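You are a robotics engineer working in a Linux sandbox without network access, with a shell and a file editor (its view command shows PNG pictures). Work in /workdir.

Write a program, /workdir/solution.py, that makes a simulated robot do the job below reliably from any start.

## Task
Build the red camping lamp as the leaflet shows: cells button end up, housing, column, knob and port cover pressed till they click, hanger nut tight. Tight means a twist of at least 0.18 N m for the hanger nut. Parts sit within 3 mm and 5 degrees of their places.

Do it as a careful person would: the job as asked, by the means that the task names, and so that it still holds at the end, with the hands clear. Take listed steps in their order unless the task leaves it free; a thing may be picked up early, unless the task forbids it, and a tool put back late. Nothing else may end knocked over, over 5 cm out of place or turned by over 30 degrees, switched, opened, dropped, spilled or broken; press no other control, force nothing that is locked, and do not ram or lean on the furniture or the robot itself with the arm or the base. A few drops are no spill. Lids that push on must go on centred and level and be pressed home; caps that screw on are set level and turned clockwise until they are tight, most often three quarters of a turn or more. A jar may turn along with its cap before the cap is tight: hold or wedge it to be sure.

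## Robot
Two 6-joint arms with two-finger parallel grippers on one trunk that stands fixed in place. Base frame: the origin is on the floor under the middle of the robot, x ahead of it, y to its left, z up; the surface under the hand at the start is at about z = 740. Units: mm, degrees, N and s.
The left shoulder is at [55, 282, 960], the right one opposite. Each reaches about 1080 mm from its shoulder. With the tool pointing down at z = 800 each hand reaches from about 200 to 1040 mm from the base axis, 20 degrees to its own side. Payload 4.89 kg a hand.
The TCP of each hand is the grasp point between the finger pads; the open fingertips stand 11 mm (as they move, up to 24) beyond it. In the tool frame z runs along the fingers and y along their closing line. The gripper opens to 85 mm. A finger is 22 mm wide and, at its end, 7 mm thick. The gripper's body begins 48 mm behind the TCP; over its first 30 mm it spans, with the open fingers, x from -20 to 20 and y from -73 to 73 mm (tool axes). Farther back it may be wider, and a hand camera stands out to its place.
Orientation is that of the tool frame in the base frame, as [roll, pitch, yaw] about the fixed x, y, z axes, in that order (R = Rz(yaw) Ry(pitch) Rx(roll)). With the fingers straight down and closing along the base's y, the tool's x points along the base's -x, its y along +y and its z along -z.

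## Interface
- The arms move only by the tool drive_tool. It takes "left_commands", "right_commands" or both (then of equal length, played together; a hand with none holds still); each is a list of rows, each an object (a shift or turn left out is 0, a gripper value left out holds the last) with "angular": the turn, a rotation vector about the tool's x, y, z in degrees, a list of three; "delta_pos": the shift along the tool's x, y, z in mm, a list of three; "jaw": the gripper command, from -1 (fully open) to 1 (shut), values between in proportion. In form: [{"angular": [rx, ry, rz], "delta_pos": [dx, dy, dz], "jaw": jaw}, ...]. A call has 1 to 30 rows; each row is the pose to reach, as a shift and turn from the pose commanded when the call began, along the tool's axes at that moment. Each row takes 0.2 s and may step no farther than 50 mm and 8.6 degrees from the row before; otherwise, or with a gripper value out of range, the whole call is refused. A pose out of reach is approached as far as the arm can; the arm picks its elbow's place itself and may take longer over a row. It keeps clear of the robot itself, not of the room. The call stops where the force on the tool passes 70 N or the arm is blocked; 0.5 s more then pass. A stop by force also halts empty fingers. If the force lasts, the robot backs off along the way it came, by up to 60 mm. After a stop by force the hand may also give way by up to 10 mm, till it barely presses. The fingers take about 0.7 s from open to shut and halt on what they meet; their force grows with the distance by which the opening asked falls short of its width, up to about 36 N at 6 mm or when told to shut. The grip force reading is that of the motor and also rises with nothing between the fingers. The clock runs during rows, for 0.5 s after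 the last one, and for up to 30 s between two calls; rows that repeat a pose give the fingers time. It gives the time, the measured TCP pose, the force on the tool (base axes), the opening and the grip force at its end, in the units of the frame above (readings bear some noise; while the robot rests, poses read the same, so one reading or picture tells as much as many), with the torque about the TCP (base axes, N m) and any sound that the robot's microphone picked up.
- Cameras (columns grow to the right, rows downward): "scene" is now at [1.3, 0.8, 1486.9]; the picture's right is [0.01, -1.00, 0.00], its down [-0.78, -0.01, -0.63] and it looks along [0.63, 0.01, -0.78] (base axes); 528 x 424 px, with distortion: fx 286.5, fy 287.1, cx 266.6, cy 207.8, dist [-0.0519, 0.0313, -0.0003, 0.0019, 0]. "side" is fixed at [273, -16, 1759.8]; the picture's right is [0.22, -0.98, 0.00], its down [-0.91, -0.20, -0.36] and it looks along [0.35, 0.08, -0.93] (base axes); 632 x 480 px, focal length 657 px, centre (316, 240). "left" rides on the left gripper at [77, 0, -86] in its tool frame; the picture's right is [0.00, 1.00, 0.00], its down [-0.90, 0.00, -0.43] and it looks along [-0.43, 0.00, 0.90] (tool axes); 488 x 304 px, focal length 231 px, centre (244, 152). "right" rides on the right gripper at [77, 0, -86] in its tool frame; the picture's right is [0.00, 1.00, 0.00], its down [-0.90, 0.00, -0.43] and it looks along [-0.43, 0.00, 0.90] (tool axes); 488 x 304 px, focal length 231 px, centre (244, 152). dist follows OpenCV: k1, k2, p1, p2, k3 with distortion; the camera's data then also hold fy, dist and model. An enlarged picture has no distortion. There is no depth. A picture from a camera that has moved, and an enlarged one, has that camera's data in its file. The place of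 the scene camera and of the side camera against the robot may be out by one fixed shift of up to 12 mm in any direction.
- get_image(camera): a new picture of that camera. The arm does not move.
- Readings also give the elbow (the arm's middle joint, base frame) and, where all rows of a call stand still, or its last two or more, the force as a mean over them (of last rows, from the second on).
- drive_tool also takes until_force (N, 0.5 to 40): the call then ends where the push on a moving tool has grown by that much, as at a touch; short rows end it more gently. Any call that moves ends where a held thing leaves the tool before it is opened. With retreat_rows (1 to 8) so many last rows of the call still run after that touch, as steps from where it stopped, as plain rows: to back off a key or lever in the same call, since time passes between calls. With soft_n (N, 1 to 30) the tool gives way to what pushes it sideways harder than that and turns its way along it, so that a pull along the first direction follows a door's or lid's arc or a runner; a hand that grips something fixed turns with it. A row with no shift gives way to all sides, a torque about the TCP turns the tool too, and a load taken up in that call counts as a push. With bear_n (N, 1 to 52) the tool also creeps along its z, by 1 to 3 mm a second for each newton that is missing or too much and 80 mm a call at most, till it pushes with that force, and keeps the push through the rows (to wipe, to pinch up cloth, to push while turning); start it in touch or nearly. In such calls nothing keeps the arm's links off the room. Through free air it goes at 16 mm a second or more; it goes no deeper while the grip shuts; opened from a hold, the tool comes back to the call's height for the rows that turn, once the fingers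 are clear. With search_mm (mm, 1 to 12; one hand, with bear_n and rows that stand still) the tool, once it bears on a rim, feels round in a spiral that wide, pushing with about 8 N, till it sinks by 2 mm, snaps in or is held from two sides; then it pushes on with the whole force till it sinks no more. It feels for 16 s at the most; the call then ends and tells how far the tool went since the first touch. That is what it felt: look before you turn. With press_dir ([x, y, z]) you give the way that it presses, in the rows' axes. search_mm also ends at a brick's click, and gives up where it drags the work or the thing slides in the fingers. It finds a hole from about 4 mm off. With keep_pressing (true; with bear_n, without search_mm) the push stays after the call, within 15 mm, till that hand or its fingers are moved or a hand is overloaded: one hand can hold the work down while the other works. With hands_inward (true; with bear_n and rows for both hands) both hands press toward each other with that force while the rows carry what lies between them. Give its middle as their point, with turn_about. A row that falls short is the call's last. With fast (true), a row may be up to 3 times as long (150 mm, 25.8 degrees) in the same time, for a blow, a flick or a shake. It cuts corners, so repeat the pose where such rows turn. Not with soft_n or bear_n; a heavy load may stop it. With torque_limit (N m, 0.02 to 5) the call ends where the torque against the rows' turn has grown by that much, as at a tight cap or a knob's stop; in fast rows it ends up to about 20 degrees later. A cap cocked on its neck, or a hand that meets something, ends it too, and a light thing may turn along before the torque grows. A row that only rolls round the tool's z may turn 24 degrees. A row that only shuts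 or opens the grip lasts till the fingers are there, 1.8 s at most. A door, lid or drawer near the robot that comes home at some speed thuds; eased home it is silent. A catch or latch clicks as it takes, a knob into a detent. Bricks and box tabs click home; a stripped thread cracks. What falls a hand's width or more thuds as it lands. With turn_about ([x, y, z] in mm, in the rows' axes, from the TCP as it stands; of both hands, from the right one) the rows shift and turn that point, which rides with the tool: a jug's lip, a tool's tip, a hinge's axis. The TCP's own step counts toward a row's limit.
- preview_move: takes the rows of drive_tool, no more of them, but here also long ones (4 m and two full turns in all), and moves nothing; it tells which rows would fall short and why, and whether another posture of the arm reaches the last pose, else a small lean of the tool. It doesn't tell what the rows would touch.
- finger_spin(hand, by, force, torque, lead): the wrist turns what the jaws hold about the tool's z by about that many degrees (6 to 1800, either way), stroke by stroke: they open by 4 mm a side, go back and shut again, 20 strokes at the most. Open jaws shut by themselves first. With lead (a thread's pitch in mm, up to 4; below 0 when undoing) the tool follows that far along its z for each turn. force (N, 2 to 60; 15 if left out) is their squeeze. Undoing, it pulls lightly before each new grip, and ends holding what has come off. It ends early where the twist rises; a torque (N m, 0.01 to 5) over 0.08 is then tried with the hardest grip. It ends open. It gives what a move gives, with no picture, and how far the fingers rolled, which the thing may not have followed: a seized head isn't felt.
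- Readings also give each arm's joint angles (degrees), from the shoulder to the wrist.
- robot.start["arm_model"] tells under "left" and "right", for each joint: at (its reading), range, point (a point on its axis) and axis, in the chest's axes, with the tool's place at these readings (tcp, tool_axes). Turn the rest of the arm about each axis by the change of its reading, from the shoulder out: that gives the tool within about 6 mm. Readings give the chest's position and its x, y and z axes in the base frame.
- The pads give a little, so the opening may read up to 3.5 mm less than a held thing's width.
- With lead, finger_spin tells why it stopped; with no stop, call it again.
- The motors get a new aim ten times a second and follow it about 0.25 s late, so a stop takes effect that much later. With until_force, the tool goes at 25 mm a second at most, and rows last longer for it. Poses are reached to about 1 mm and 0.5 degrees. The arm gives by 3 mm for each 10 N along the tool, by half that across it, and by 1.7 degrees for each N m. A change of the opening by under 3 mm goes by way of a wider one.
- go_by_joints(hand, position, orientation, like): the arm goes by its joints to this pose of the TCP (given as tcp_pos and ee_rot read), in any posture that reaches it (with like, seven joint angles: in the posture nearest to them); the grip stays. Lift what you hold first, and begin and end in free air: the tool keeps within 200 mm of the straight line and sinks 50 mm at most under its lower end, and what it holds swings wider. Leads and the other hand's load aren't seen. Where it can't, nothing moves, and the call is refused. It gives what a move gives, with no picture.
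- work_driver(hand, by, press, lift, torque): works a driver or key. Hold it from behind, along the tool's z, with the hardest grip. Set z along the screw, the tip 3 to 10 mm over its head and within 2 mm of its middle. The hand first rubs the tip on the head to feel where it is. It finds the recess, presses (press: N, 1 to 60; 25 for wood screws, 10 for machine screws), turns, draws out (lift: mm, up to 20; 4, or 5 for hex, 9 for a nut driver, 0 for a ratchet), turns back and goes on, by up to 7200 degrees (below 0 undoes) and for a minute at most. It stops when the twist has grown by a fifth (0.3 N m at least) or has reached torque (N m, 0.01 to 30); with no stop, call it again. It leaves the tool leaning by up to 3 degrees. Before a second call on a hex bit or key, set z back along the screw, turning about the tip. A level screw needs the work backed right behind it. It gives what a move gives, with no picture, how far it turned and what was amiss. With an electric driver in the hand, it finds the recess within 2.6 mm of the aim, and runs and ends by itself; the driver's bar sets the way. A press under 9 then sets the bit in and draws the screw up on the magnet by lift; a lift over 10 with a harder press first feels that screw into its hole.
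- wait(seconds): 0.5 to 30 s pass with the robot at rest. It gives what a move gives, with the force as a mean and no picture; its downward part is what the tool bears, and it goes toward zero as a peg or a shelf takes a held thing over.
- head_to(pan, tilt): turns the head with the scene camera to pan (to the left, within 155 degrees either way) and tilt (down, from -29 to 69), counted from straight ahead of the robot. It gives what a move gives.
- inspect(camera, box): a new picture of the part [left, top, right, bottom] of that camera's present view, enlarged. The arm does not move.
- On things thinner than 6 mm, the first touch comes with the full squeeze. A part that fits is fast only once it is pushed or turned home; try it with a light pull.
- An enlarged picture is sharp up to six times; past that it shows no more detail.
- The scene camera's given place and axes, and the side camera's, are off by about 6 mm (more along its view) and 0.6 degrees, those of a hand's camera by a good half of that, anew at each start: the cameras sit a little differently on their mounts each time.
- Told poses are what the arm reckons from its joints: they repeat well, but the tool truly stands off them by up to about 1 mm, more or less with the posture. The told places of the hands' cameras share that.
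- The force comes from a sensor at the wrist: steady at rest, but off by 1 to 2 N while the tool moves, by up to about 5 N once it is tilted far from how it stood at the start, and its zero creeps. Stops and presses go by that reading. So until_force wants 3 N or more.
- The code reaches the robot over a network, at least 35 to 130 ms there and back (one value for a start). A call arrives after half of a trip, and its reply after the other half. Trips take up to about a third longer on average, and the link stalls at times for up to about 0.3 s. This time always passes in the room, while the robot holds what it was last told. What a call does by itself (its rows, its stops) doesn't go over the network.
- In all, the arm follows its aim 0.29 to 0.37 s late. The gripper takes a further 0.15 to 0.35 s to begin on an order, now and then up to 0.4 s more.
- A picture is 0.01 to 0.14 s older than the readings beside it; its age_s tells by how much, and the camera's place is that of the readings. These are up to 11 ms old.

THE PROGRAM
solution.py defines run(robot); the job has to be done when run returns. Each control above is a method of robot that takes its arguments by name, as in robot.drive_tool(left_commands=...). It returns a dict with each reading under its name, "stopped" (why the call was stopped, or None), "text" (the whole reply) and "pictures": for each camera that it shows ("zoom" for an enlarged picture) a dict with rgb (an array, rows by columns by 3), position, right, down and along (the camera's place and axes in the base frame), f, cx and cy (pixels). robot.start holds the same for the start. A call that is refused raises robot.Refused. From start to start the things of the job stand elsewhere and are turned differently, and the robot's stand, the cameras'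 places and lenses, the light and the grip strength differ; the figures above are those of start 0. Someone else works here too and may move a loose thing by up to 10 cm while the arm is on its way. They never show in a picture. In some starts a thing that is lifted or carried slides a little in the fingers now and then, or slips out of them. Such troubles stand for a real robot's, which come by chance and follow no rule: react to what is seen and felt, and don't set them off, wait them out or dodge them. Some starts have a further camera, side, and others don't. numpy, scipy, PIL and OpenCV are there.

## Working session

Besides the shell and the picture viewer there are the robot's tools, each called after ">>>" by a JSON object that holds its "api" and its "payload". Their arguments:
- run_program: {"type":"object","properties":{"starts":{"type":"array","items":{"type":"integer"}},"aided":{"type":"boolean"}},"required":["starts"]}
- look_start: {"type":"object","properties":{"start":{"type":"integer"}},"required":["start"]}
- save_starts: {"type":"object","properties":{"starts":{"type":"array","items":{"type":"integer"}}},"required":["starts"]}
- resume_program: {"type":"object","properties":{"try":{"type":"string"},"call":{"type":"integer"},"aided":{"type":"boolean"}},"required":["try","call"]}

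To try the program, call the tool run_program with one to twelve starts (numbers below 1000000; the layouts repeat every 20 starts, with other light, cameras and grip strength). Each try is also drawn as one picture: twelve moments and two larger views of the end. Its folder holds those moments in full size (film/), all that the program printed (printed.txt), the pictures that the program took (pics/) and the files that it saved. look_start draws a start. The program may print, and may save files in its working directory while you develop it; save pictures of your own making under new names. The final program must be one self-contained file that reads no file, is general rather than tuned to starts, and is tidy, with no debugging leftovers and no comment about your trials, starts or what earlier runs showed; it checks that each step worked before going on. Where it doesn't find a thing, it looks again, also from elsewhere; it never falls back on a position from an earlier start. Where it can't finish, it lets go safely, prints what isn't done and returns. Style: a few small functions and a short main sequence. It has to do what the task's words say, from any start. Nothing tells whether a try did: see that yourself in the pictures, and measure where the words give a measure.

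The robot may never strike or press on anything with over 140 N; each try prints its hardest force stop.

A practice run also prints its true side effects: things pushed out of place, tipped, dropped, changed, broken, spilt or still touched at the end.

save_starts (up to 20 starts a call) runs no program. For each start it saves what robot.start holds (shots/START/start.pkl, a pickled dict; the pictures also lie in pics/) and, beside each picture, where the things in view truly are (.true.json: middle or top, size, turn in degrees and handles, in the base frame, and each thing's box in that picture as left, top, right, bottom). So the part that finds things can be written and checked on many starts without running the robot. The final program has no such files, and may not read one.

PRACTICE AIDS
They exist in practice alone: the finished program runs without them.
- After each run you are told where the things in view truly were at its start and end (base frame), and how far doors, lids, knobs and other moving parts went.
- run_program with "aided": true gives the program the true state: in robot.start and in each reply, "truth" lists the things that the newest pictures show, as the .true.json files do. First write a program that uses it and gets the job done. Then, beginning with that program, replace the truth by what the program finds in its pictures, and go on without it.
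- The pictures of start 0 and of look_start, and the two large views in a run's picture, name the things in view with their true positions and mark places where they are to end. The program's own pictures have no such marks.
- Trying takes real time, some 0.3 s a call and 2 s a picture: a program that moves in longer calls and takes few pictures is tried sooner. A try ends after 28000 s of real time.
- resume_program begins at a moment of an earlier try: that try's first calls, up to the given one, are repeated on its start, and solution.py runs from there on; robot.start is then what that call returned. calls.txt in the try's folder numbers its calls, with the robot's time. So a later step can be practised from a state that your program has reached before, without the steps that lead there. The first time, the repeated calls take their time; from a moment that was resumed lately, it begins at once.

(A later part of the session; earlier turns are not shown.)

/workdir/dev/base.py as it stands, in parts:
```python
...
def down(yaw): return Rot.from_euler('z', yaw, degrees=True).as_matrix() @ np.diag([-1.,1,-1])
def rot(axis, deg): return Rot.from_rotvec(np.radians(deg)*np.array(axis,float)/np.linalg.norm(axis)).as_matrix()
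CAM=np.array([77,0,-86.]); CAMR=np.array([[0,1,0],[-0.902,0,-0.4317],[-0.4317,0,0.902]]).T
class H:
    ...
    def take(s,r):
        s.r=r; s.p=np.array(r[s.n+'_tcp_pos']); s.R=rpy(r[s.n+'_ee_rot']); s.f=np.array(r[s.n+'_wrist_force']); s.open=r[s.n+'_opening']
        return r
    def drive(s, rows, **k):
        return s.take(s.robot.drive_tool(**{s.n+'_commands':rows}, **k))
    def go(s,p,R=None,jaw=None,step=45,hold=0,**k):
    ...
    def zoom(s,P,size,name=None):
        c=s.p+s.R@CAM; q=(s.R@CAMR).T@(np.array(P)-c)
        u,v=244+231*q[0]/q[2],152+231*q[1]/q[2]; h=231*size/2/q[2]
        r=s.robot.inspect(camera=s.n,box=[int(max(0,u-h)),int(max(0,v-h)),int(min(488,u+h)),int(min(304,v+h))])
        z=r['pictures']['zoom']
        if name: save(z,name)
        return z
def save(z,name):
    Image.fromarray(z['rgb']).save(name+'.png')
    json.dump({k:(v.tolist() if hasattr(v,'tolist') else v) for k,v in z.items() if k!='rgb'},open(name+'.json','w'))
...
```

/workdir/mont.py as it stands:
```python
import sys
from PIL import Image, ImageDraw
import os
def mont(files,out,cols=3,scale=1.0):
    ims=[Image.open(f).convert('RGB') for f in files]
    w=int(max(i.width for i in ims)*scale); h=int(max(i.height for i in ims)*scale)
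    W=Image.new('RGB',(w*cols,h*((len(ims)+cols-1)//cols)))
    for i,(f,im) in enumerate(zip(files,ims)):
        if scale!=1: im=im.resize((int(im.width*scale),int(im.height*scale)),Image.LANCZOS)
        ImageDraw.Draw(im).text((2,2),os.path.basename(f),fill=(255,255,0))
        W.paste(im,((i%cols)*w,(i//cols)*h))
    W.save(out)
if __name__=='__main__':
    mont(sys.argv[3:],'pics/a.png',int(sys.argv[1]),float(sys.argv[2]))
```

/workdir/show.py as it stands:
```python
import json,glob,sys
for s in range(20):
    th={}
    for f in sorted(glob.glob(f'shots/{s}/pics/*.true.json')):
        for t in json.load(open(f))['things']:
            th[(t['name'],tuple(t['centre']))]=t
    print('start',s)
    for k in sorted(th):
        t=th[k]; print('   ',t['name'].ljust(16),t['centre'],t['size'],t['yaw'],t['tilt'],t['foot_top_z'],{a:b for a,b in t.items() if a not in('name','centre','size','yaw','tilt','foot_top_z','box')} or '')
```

View /workdir/pics/b.png

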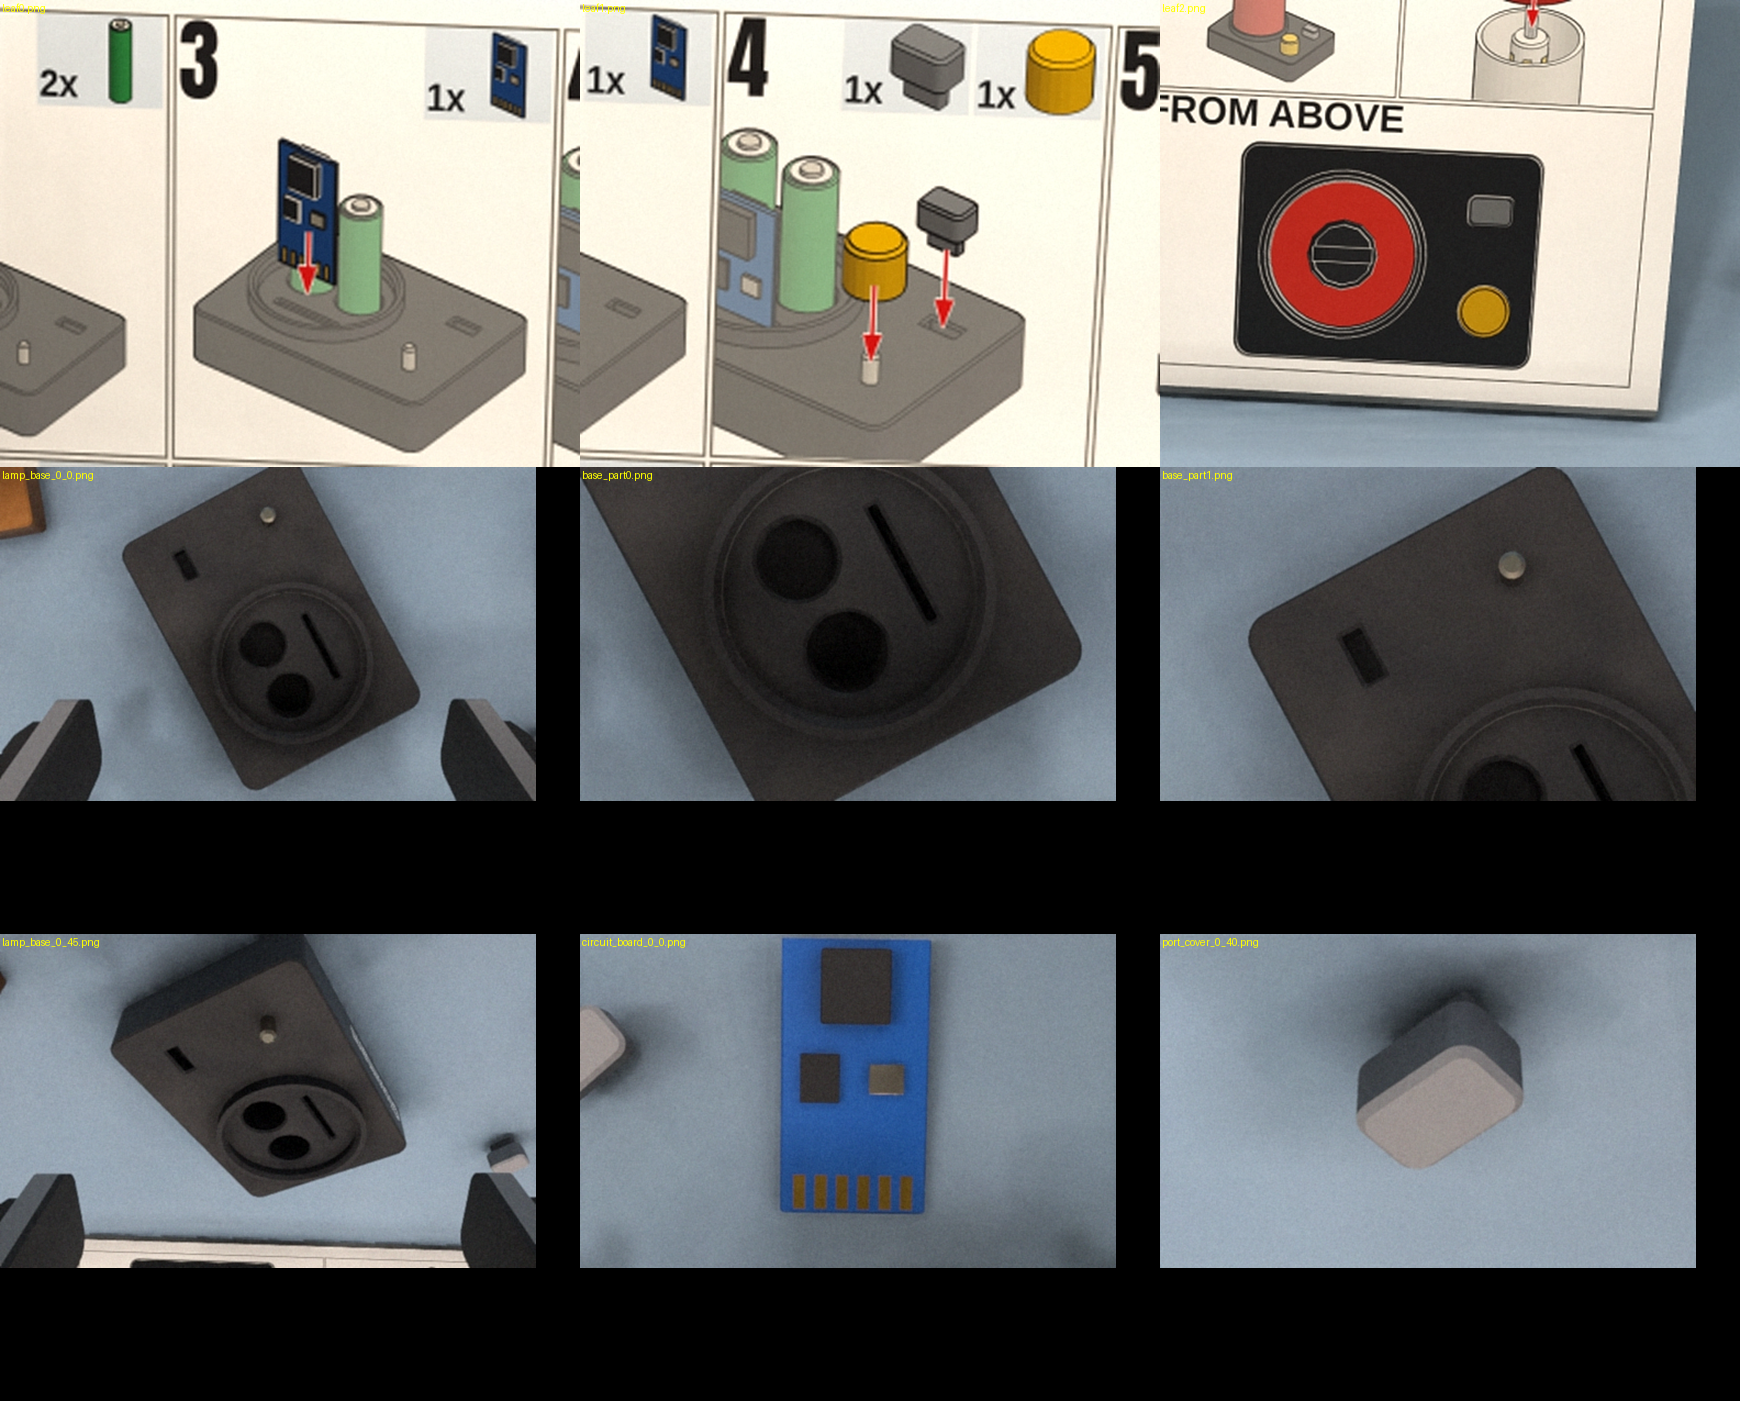

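View /workdir/pics/a.png

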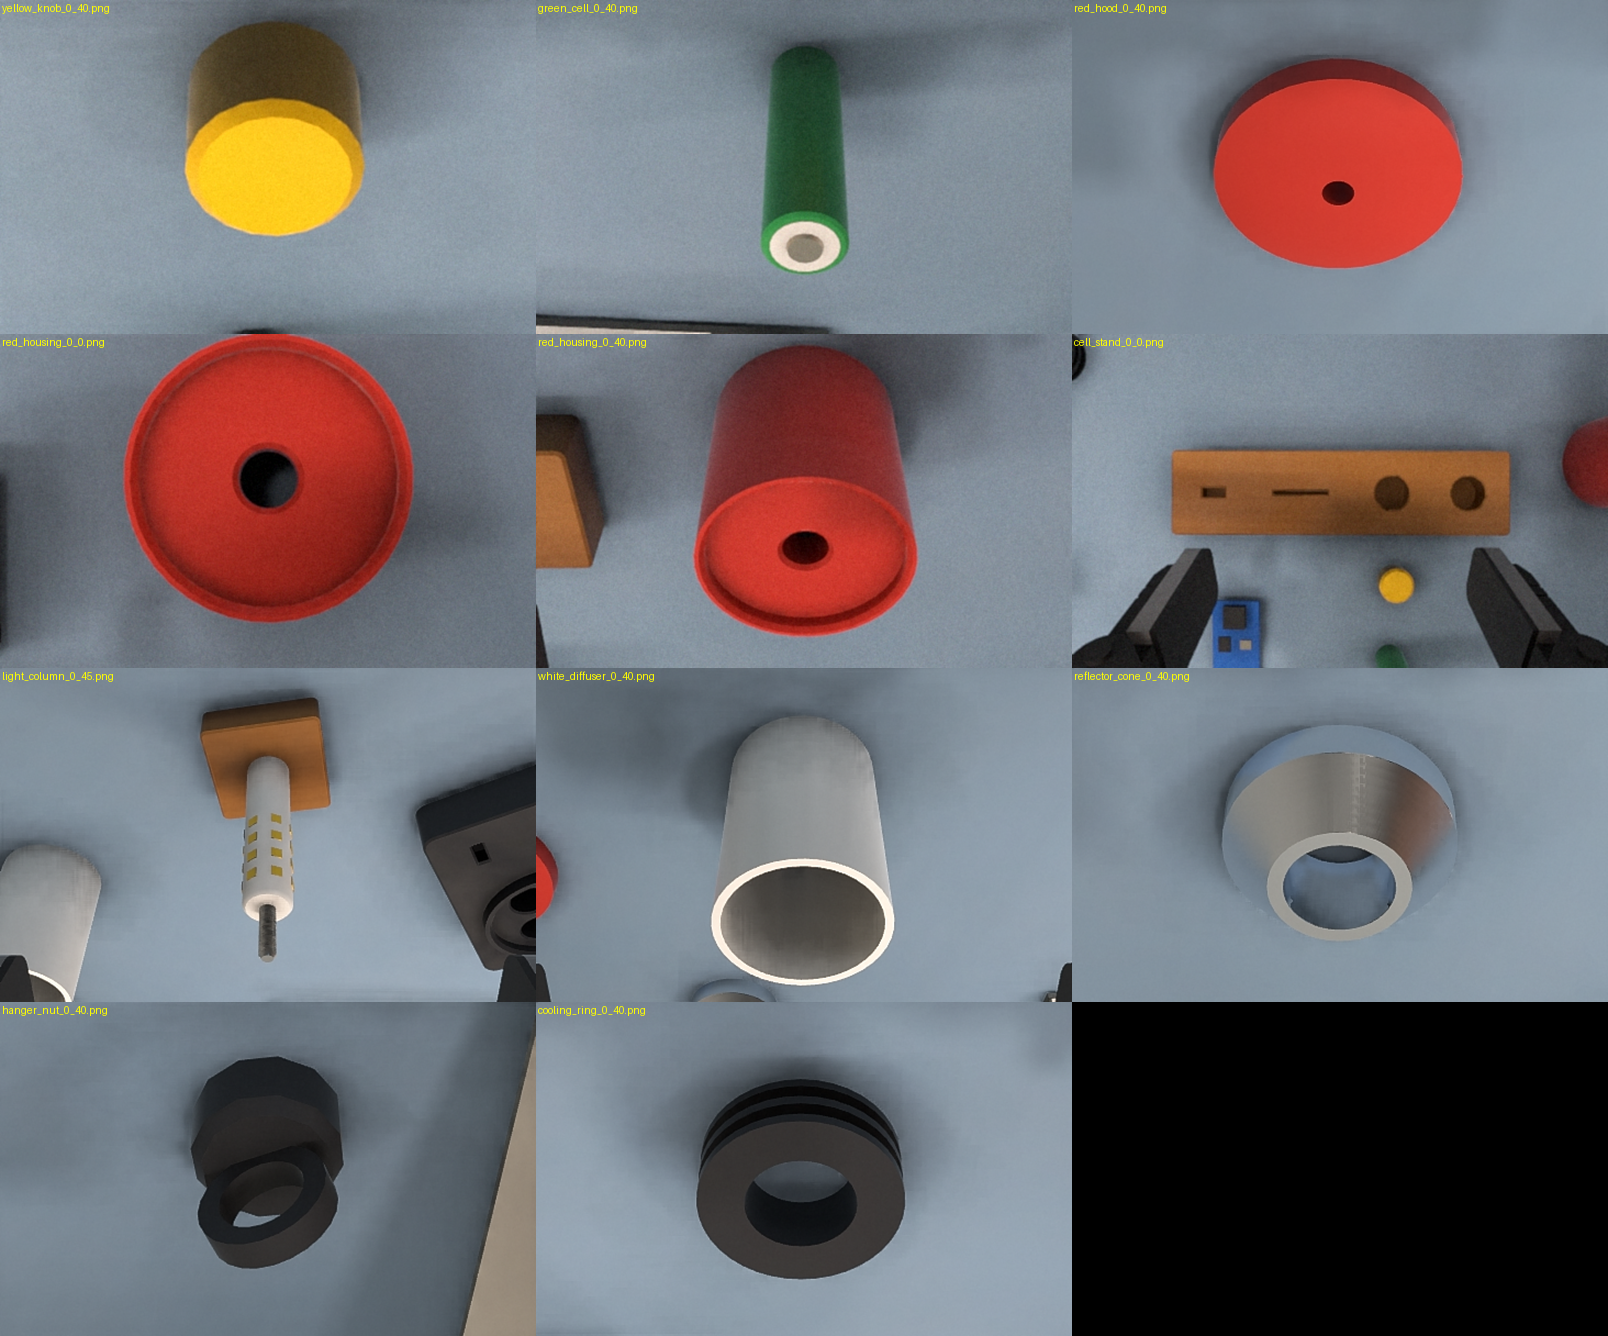

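```bash
cd /workdir
cat > dev/p2.py <<'E'
def run(robot):
    T={t['name']:np.array(t['centre']) for t in robot.start['truth']}
    L=H(robot,'left'); R=H(robot,'right')
    def rel(h,p,Rt):
        return {'delta_pos':list(h.R.T@(np.array(p)-h.p)),'angular':list(Rot.from_matrix(h.R.T@Rt).as_rotvec(degrees=True))}
    for p,Rt in [([805,-127,850],down(0)),([640,0,850],down(90)),([640,0,850],down(179)),([600,0,1000],down(-90)@rot([0,1,0],-90)),([600,-240,1066],down(0))]:
        r=robot.preview_move(left_commands=[rel(L,p,Rt)])
        print({k:v for k,v in r.items() if k not in('truth','pictures')})
    R.go([550,-400,1050],down(0))
    def view(h,P,size,yaw,tilt,dist,name):
        Rt=down(yaw)@rot([0,1,0],-(tilt-25.6))
        ax=Rt@CAMR[:,2]
        p=P-ax*dist-Rt@CAM
        h.go([h.p[0],h.p[1],max(h.p[2],920)])
        h.go([p[0],p[1],max(p[2],920)],Rt)
        r=h.go(p,Rt,hold=2)
        z=h.zoom(P,size,name)
        print(name,h.p,r['left_ee_rot'],r['left_joint angles'])
        json.dump({'p':list(h.p),'R':h.R.tolist()},open(name+'.tool.json','w'))
    B=T['lamp base']
    for i,(yaw,tilt,d) in enumerate([(0,25.6,240),(-80,25.6,240),(-160,25.6,240),(-80,25.6,340),(0,5,240),(80,25.6,240),(0,50,260),(-60,55,260)]):
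        view(L,B,140,yaw,tilt,d,f'b{i}')
    L.go([L.p[0],L.p[1],950]); L.go([450,200,900],down(0))
    for j in (-1,-0.4,0.3,1):
        r=L.drive([{'jaw':j}]*2); r=L.take(robot.wait(seconds=0.5)); print(j,L.open,r['left_grasp_force'])
        z=robot.inspect(camera='left',box=[124,150,364,304])['pictures']['zoom']; save(z,f'f{j}')
        json.dump({'p':list(L.p),'R':L.R.tolist(),'open':L.open},open(f'f{j}.tool.json','w'))
    L.go([550,100,1000],down(0),jaw=-1)
    # right hand looks at the left gripper from the side
    Rt=down(90)@rot([0,1,0],-64.4)
    r=R.go([550,-150,1020],Rt); print(r['text'])
    R.zoom(L.p+[0,0,90],300,'g0')
    L.go([550,100,1000],down(90))
    R.zoom(L.p+[0,0,90],300,'g1')
    L.go([550,100,1000],down(90),jaw=0.4,hold=5)
    R.zoom(L.p+[0,0,40],160,'g2')
    save(robot.get_image(camera='scene')['pictures']['scene'],'g3')
E
cat dev/base.py dev/p2.py > solution.py
```

```text
(no output)
```

>>> {"api": "run_program", "payload": {"starts": [0], "aided": true}}

```text
start 0: the program ran to its end; ended at 68 s after 60 calls; force stops 0; side effects: none; picture: runs/004_start0/film.png
truly, at the start (base frame, mm): lamp base middle [639.0, 0.0, 758.0], turned -152.0 degrees; green cell middle [813.0, 394.0, 773.0], turned -39.0 degrees; green cell middle [711.0, 277.0, 773.0], turned 140.0 degrees; circuit board middle [701.0, 178.0, 744.0], turned -91.0 degrees; cooling ring middle [517.0, 62.0, 746.0], turned 0.0 degrees; reflector cone middle [797.0, -286.0, 749.0], turned -136.0 degrees; white diffuser middle [661.0, -252.0, 777.0], turned -47.0 degrees; red hood middle [704.0, -381.0, 746.0], turned 93.0 degrees; red housing middle [585.0, 418.0, 772.0], turned -70.0 degrees; yellow knob middle [661.0, 279.0, 748.0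], turned 146.0 degrees; port cover middle [696.0, 125.0, 748.0], turned 131.0 degrees; light column middle [574.0, -135.0, 799.0], turned -80.0 degrees; hanger nut middle [855.0, -185.0, 759.0], turned 112.0 degrees; cell stand middle [605.0, 245.0, 751.0], turned -90.0 degrees; column stand middle [574.0, -135.0, 748.0], turned -80.0 degrees; leaflet middle [896.0, 69.0, 873.0], turned -94.0 degrees
truly, at the end (base frame, mm): lamp base middle [639.0, 0.0, 758.0], turned -152.0 degrees; green cell middle [813.0, 394.0, 773.0], turned -39.0 degrees; green cell middle [711.0, 277.0, 773.0], turned 140.0 degrees; circuit board middle [701.0, 178.0, 744.0], turned -91.0 degrees; cooling ring middle [517.0, 62.0, 746.0], turned 0.0 degrees; reflector cone middle [797.0, -286.0, 749.0], turned -136.0 degrees; white diffuser middle [661.0, -252.0, 777.0], turned -47.0 degrees; red hood middle [704.0, -381.0, 746.0], turned 93.0 degrees; red housing middle [585.0, 418.0, 772.0], turned -70.0 degrees; yellow knob middle [661.0, 279.0, 748.0], turned 146.0 degrees; port cover middle [696.0, 125.0, 748.0], turned 131.0 degrees; light column middle [574.0, -135.0, 799.0], turned -80.0 degrees; hanger nut middle [855.0, -185.0, 759.0], turned 112.0 degrees; column stand middle [574.0, -135.0, 748.0], turned -80.0 degrees; cell stand middle [605.0, 245.0, 751.0], turned -90.0 degrees; leaflet middle [896.0, 69.0, 873.0], turned -94.0 degrees
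hand would fall short: row 1 (row 1: joint 6 at its end (1 is at the shoulder); short by 49.0 mm and 26.0 degrees; another posture of the arm reaches the last pose)', 'left hand would fall short': 'row 1 (row 1: joint 6 at its end (1 is at the shoulder); short by 49.0 mm and 26.0 degrees; another posture of the arm reaches the last pose)'}
{'stopped': None, 'text': 'every row is in reach', 'every row is in reach': ''}
{'stopped': None, 'text': 'left hand would fall short: row 1 (row 1: the arm would meet the other arm; short by 81.0 mm and 0.0 degrees; no clear posture reaches the last pose from here; it does with the tool turned by [-30.0, 0.0, 0.0] degrees about the base axes)', 'left hand would fall short': 'row 1 (row 1: the arm would meet the other arm; short by 81.0 mm and 0.0 degrees; no clear posture reaches the last pose from here; it does with the tool turned by [-30.0, 0.0, 0.0] degrees about the base axes)'}
b0 [6.124e+02 3.000e-01 8.886e+02] [180.0, 0.0, 180.0] [26.1, 33.5, 0.0, 84.5, 118.0, 90.0, 26.1]
b1 [635.1  26.  888.1] [-179.9, 0.2, 99.9] [23.3, 33.9, 0.0, 83.9, 117.8, 89.8, -56.8]
b2 [663.8   9.2 888.3] [179.9, 0.1, 19.9] [23.6, 38.0, 0.0, 76.8, 114.8, 89.9, -136.5]
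b3 [627.3  68.4 978.9] [179.8, -0.1, 99.8] [20.3, 25.3, 0.0, 83.0, 108.4, 90.2, -59.9]
b4 [6.598e+02 4.000e-01 8.891e+02] [-179.5, -20.4, 179.7] [21.8, 48.1, 0.0, 56.1, 85.2, 82.2, 20.3]
b5 [635.  -25.6 888.4] [180.0, 0.1, -99.7] [27.2, 37.7, 0.0, 77.2, 114.9, 90.1, 107.5]
b6 [5.459e+02 1.000e-01 8.788e+02] [-180.0, 24.6, -179.8] [33.9, 25.9, 0.0, 109.6, 156.2, 103.6, 31.7]
b7 [586.6  89.7 870.1] [179.8, 29.1, 120.0] [11.2, 22.6, 0.0, 118.7, 161.5, 68.6, -44.9]
-1 85.3 0.0
-0.4 59.2 0.2
0.3 29.3 0.1
1 0.0 26.4
t: 62.1
left_tcp_pos: [549.9, 100.0, 1000.7]
left_ee_rot: [-179.9, 0.0, 179.8]
left_wrist_force: [0.2, 0.7, -0.1]
left_moment: [-0.09, 0.03, -0.01]
left_opening: 85.3
left_grasp_force: 0.0
left_joint angles: [19.9, 13.6, 0.0, 95.9, 109.5, 89.9, 19.6]
left_elbow: [151.1, 379.9, 1373.0]
right_tcp_pos: [550.6, -150.5, 1018.6]
right_ee_rot: [179.9, 63.9, -90.2]
right_wrist_force: [1.8, -1.0, 0.6]
right_moment: [0.05, 0.19, 0.11]
right_opening: 85.3
right_grasp_force: 0.1
right_joint angles: [-9.7, 7.8, 0.0, 117.0, 106.0, 27.7, -111.0]
right_elbow: [118.0, -422.9, 1381.0]
right joints allow a turn about the tool's z of: [280.0, -60.0]
chest position: [0.2, 0.1, 960.0]
chest axes: [[1.0, 0.0001, 0.0], [-0.0001, 1.0, -0.0001], [0.0, 0.0001, 1.0]]
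head pan, tilt: [0.5, 51.0]
```

```bash
cd /workdir; d=$(ls -d runs/* | tail -1); head -c 4500 $d/printed.txt; python3 mont.py 4 1 $d/{b?,f*[0-9],g?}.png
```

```text
{'stopped': None, 'text': 'left hand would fall short: row 1 (row 1: joint 3 at its end (1 is at the shoulder); short by 10.0 mm and 0.0 degrees; no clear posture reaches the last pose from here; it does with the tool turned by [-30.0, 0.0, 0.0] degrees about the base axes)', 'left hand would fall short': 'row 1 (row 1: joint 3 at its end (1 is at the shoulder); short by 10.0 mm and 0.0 degrees; no clear posture reaches the last pose from here; it does with the tool turned by [-30.0, 0.0, 0.0] degrees about the base axes)'}
{'stopped': None, 'text': 'every row is in reach', 'every row is in reach': ''}
{'stopped': None, 'text': 'left hand would fall short: row 1 (row 1: joint 6 at its end (1 is at the shoulder); short by 49.0 mm and 26.0 degrees; another posture of the arm reaches the last pose)', 'left hand would fall short': 'row 1 (row 1: joint 6 at its end (1 is at the shoulder); short by 49.0 mm and 26.0 degrees; another posture of the arm reaches the last pose)'}
{'stopped': None, 'text': 'every row is in reach', 'every row is in reach': ''}
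{'stopped': None, 'text': 'left hand would fall short: row 1 (row 1: the arm would meet the other arm; short by 81.0 mm and 0.0 degrees; no clear posture reaches the last pose from here; it does with the tool turned by [-30.0, 0.0, 0.0] degrees about the base axes)', 'left hand would fall short': 'row 1 (row 1: the arm would meet the other arm; short by 81.0 mm and 0.0 degrees; no clear posture reaches the last pose from here; it does with the tool turned by [-30.0, 0.0, 0.0] degrees about the base axes)'}
b0 [6.124e+02 3.000e-01 8.886e+02] [180.0, 0.0, 180.0] [26.1, 33.5, 0.0, 84.5, 118.0, 90.0, 26.1]
b1 [635.1  26.  888.1] [-179.9, 0.2, 99.9] [23.3, 33.9, 0.0, 83.9, 117.8, 89.8, -56.8]
b2 [663.8   9.2 888.3] [179.9, 0.1, 19.9] [23.6, 38.0, 0.0, 76.8, 114.8, 89.9, -136.5]
b3 [627.3  68.4 978.9] [179.8, -0.1, 99.8] [20.3, 25.3, 0.0, 83.0, 108.4, 90.2, -59.9]
b4 [6.598e+02 4.000e-01 8.891e+02] [-179.5, -20.4, 179.7] [21.8, 48.1, 0.0, 56.1, 85.2, 82.2, 20.3]
b5 [635.  -25.6 888.4] [180.0, 0.1, -99.7] [27.2, 37.7, 0.0, 77.2, 114.9, 90.1, 107.5]
b6 [5.459e+02 1.000e-01 8.788e+02] [-180.0, 24.6, -179.8] [33.9, 25.9, 0.0, 109.6, 156.2, 103.6, 31.7]
b7 [586.6  89.7 870.1] [179.8, 29.1, 120.0] [11.2, 22.6, 0.0, 118.7, 161.5, 68.6, -44.9]
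-1 85.3 0.0
-0.4 59.2 0.2
0.3 29.3 0.1
1 0.0 26.4
t: 62.1
left_tcp_pos: [549.9, 100.0, 1000.7]
left_ee_rot: [-179.9, 0.0, 179.8]
left_wrist_force: [0.2, 0.7, -0.1]
left_moment: [-0.09, 0.03, -0.01]
left_opening: 85.3
left_grasp_force: 0.0
left_joint angles: [19.9, 13.6, 0.0, 95.9, 109.5, 89.9, 19.6]
left_elbow: [151.1, 379.9, 1373.0]
right_tcp_pos: [550.6, -150.5, 1018.6]
right_ee_rot: [179.9, 63.9, -90.2]
right_wrist_force: [1.8, -1.0, 0.6]
right_moment: [0.05, 0.19, 0.11]
right_opening: 85.3
right_grasp_force: 0.1
right_joint angles: [-9.7, 7.8, 0.0, 117.0, 106.0, 27.7, -111.0]
right_elbow: [118.0, -422.9, 1381.0]
right joints allow a turn about the tool's z of: [280.0, -60.0]
chest position: [0.2, 0.1, 960.0]
chest axes: [[1.0, 0.0001, 0.0], [-0.0001, 1.0, -0.0001], [0.0, 0.0001, 1.0]]
head pan, tilt: [0.5, 51.0]
```

View /workdir/pics/a.png

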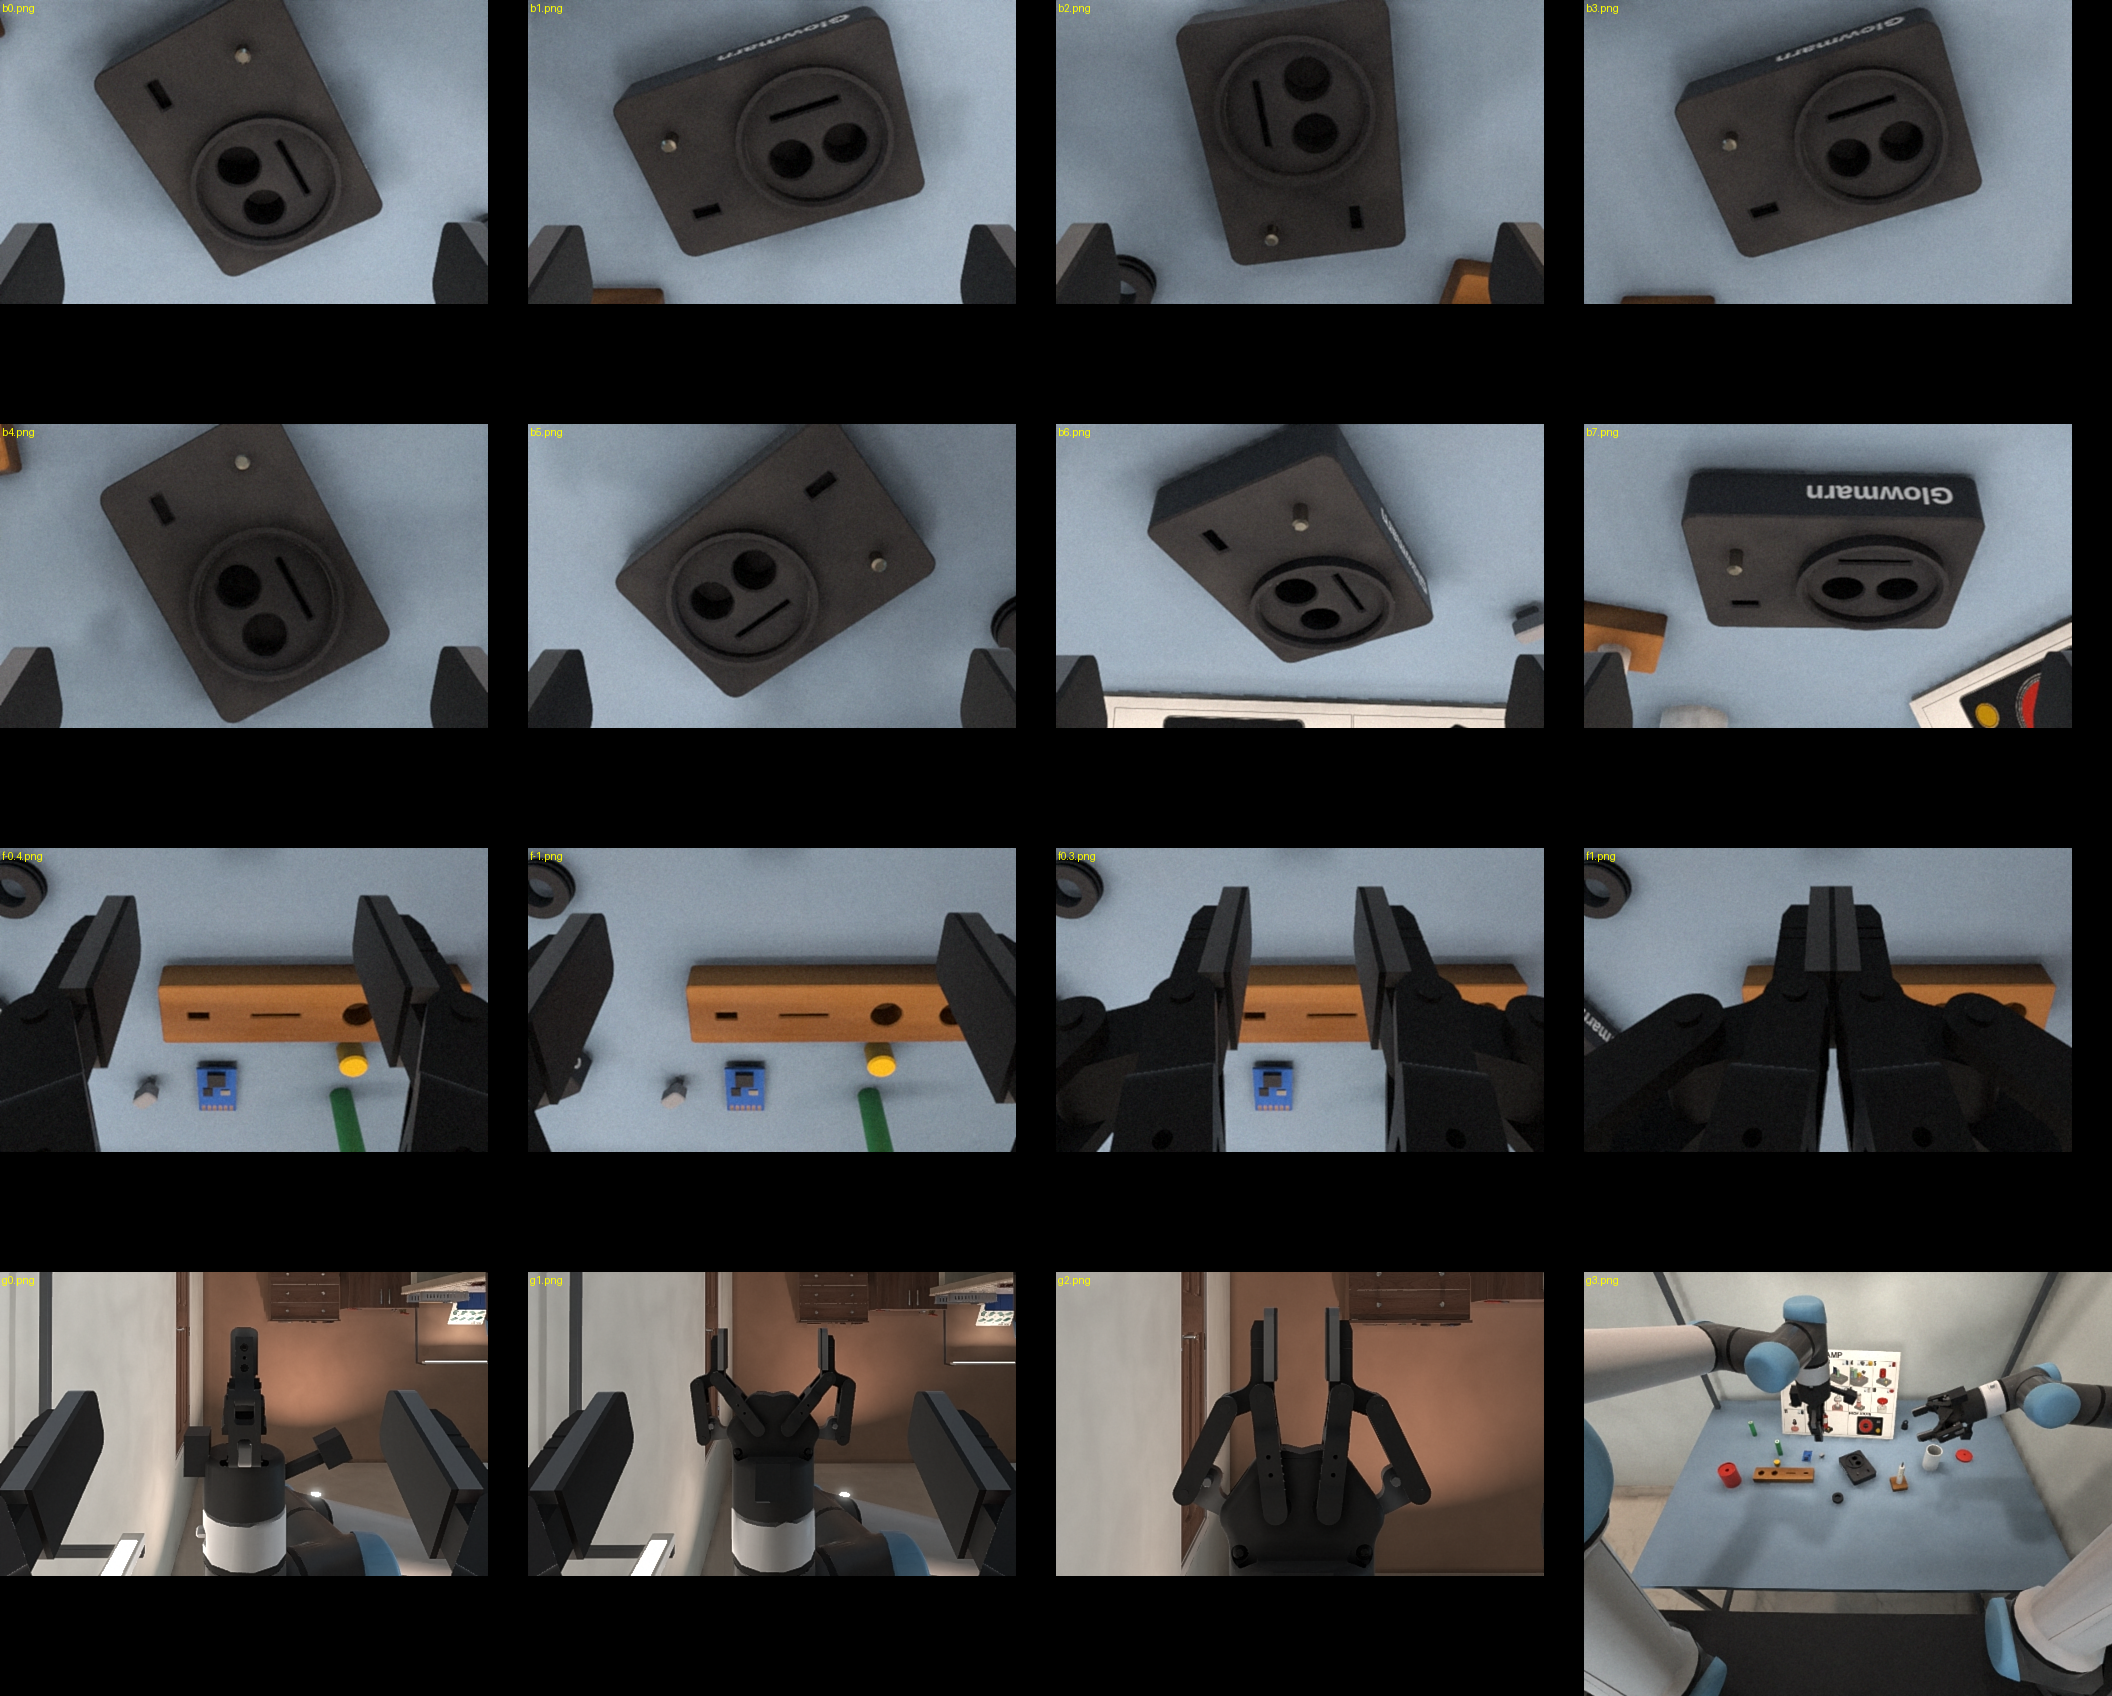

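```bash
cd /workdir; cat > dev/geo.py <<'E'
import numpy as np, cv2, json
from scipy.spatial import ConvexHull
from scipy.spatial.transform import Rotation
from scipy.optimize import least_squares

def pose(p=(0,0,0), rotvec=(0,0,0)):
    T=np.eye(4); T[:3,:3]=Rotation.from_rotvec(rotvec,degrees=True).as_matrix(); T[:3,3]=p; return T
inv=np.linalg.inv
def apply(T,pts): return np.asarray(pts,float)@T[:3,:3].T+T[:3,3]
def circle(r,z,x=0,y=0,n=48,a0=0):
    a=np.arange(n)*2*np.pi/n+np.radians(a0)
    return np.c_[x+r*np.cos(a),y+r*np.sin(a),np.full(n,float(z))]
def oblong(w,d,z,x=0,y=0,r=0.0,n=5):
    if not r: return np.array([[x+sx*w/2,y+sy*d/2,z] for sx,sy in((1,1),(-1,1),(-1,-1),(1,-1))],float)
    out=[]
    for k,(sx,sy) in enumerate(((1,1),(-1,1),(-1,-1),(1,-1))):
        a=(k+np.linspace(0,1,n))*np.pi/2
        out.append(np.c_[x+sx*(w/2-r)+r*np.cos(a),y+sy*(d/2-r)+r*np.sin(a),np.full(n,float(z))])
    return np.vstack(out)
def cyl(r,z0,z1,x=0,y=0,r1=None,n=48,a0=0): return circle(r,z0,x,y,n,a0),circle(r if r1 is None else r1,z1,x,y,n,a0)
def box(w,d,z0,z1,x=0,y=0,r=0.0): return oblong(w,d,z0,x,y,r),oblong(w,d,z1,x,y,r)

class Shape:
    def __init__(s,solids,marks=(),hulls=True):
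        s.solids=solids; s.marks=marks
        loops=[l for so in solids for l in so]+list(marks)
        s.A=np.vstack(loops+[a for a,b in solids]); s.B=np.vstack([np.roll(l,-1,0) for l in loops]+[b for a,b in solids])
        s.nloop=sum(map(len,loops))
        if hulls: s.planes=[np.unique(ConvexHull(np.vstack(so)).equations.round(5),axis=0) for so in solids]
    def hides(s,pts,eye):
        hid=np.zeros(len(pts),bool)
        for pl in s.planes:
            a=pts@pl[:,:3].T+pl[:,3]+0.1; b=(eye-pts)@pl[:,:3].T
            t=-a/np.where(np.abs(b)<1e-9,1e-9,b)
            hid|=np.maximum(np.where(b<0,t,0).max(1),0)<np.where(b>=0,t,1).min(1)
        return hid
    def samples(s,eye,step):
        use=[np.ones(s.nloop,bool)]
        for a,b in s.solids:
            facing=(np.cross(np.roll(a,-1,0)-a,b-a)*(eye-a)).sum(1)>0
            use.append(facing!=np.roll(facing,1))
        idx=np.flatnonzero(np.concatenate(use))
        L=np.linalg.norm(s.B-s.A,axis=1)[idx]; c=np.r_[0,np.cumsum(L)]
        u=np.arange(step/2,c[-1],step); k=np.searchsorted(c,u)-1
        i,t=idx[k],(u-c[k])/L[k]
        ok=~s.hides(s.at(i,t),eye)
        return i[ok],t[ok]
    def at(s,i,t): return s.A[i]+(s.B-s.A)[i]*t[:,None]

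class View:
    def __init__(s,pic):
        s.rgb=pic['rgb']; s.img=cv2.GaussianBlur(pic['rgb'].astype(np.float32),(0,0),0.8)
        T=np.eye(4); U,_,V=np.linalg.svd(np.c_[pic['right'],pic['down'],pic['along']]); T[:3,:3]=U@V; T[:3,3]=pic['position']
        s.T=T; s.f=pic['f']; s.c=np.array([pic['cx'],pic['cy']])-0.5
    def pix(s,q): return q[...,:2]/q[...,2:]*s.f+s.c
    def project(s,pts): return s.pix(apply(inv(s.T),pts))
    def find_edges(s,uv,nrm,reach):
        k=np.arange(-reach-2,reach+2.1,0.5); tan=nrm[:,::-1]*[1,-1]
        prof=0
        for o in(-1.5,0,1.5):
            m=(uv[:,None]+k[None,:,None]*nrm[:,None]+o*tan[:,None]).astype(np.float32)
            prof=prof+cv2.remap(s.img,m[...,0],m[...,1],cv2.INTER_LINEAR,borderMode=cv2.BORDER_REPLICATE)/3
        g=np.linalg.norm(prof[:,4:]-prof[:,:-4],axis=2)/2; k=k[2:-2]
        peak=(g[:,1:-1]>=g[:,:-2])&(g[:,1:-1]>g[:,2:])
        sc=peak*np.sqrt(g[:,1:-1])*np.exp(-0.5*(k[1:-1]/reach)**2*2)
        j=sc.argmax(1)+1; r=np.arange(len(uv))
        a,b,c=g[r,j-1],g[r,j],g[r,j+1]
        off=k[j]+0.25*(a-c)/np.minimum(a-2*b+c,-1e-6)
        return off,np.where(sc.max(1)>0,b,0)

def load(name):
    d=json.load(open(name+'.json')); d['rgb']=cv2.imread(name+'.png')[...,::-1].copy(); return View(d)

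def pfit(build,x0,views,free=None,reaches=(10,6,4,3,2),prior=None,step=1.0,out=None,occl=None):
    """build(x,hulls)-> list per view of (shape, T camera<-shape)"""
    x=dict(x0); free=free or list(x)
    for reach in reaches:
        obs=[]
        for vi,(v,(sh,T)) in enumerate(zip(views,build(x,True))):
            i,t=sh.samples(inv(T)[:3,3],step)
            q=apply(T,sh.at(i,t)); uv=v.pix(q); d=v.pix(apply(T,sh.at(i,t+0.01)))-uv
            n=d[:,::-1]*[1,-1]/np.linalg.norm(d,axis=1)[:,None]
            off,g=v.find_edges(uv,n,reach)
            ok=(g>3)&(uv>3).all(1)&(uv<np.array(v.rgb.shape[1::-1])-4).all(1)
            if occl: ok&=~occl(vi,q)
            obs.append((i[ok],t[ok],n[ok],(uv+off[:,None]*n)[ok],np.minimum(g[ok]/10,1)**.5))
        def res(z):
            y=dict(x,**dict(zip(free,z)))
            r=[w*((v.pix(apply(T,sh.at(i,t)))-e)*n).sum(1) for v,(sh,T),(i,t,n,e,w) in zip(views,build(y,False),obs)]
            r.append(np.array([(y[k]-x0[k])/(prior or {}).get(k,100) for k in free]))
            return np.concatenate(r)
        sol=least_squares(res,[x[k] for k in free],loss='cauchy',f_scale=max(0.4,reach/5),diff_step=None,max_nfev=15)
        x.update(zip(free,sol.x))
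    print('median abs res',np.median(np.abs(sol.fun)).round(3),{k:round(float(x[k]),2) for k in free})
    if out:
        ims=[]
        for v,(sh,T) in zip(views,build(x,True)):
            im=cv2.resize(((v.rgb/255.)**0.7*255).astype(np.uint8),None,fx=2,fy=2,interpolation=cv2.INTER_CUBIC)
            i,t=sh.samples(inv(T)[:3,3],step)
            for u in v.pix(apply(T,sh.at(i,t))): cv2.circle(im,tuple(np.round((u+.5)*2-.5).astype(int).tolist()),1,(0,255,0),-1)
            ims.append(im)
        ims=[ims[k] for k in out]
        if len(ims)%2: ims.append(ims[0]*0)
        cv2.imwrite('/workdir/pics/a.png',np.vstack([np.hstack(ims[k:k+2]) for k in range(0,len(ims),2)])[...,::-1])
    return x
E
cat > dev/m1.py <<'E'
from geo import *
D='/workdir/runs/004_start0/'
v=load(D+'b4'); B=pose((639,0,740),(0,0,-152))
X,Y=np.meshgrid(np.arange(-70,70,1/6),np.arange(50,-50,-1/6))
uv=v.project(apply(B,np.c_[X.ravel(),Y.ravel(),np.full(X.size,24.)])).reshape(*X.shape,2).astype(np.float32)
im=cv2.remap(v.rgb,uv[...,0],uv[...,1],cv2.INTER_LINEAR); im=((im/255.)**.6*255).astype(np.uint8)
for x in range(-60,61,10): cv2.line(im,((x+70)*6,0),((x+70)*6,600),(255,255,0) if x==0 else (90,140,90))
for y in range(-40,41,10): cv2.line(im,(0,(50-y)*6),(840,(50-y)*6),(255,255,0) if y==0 else (90,140,90))
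cv2.imwrite('/workdir/pics/a.png',im[...,::-1])
E
cd dev; python3 m1.py
```

```text
(no output)
```

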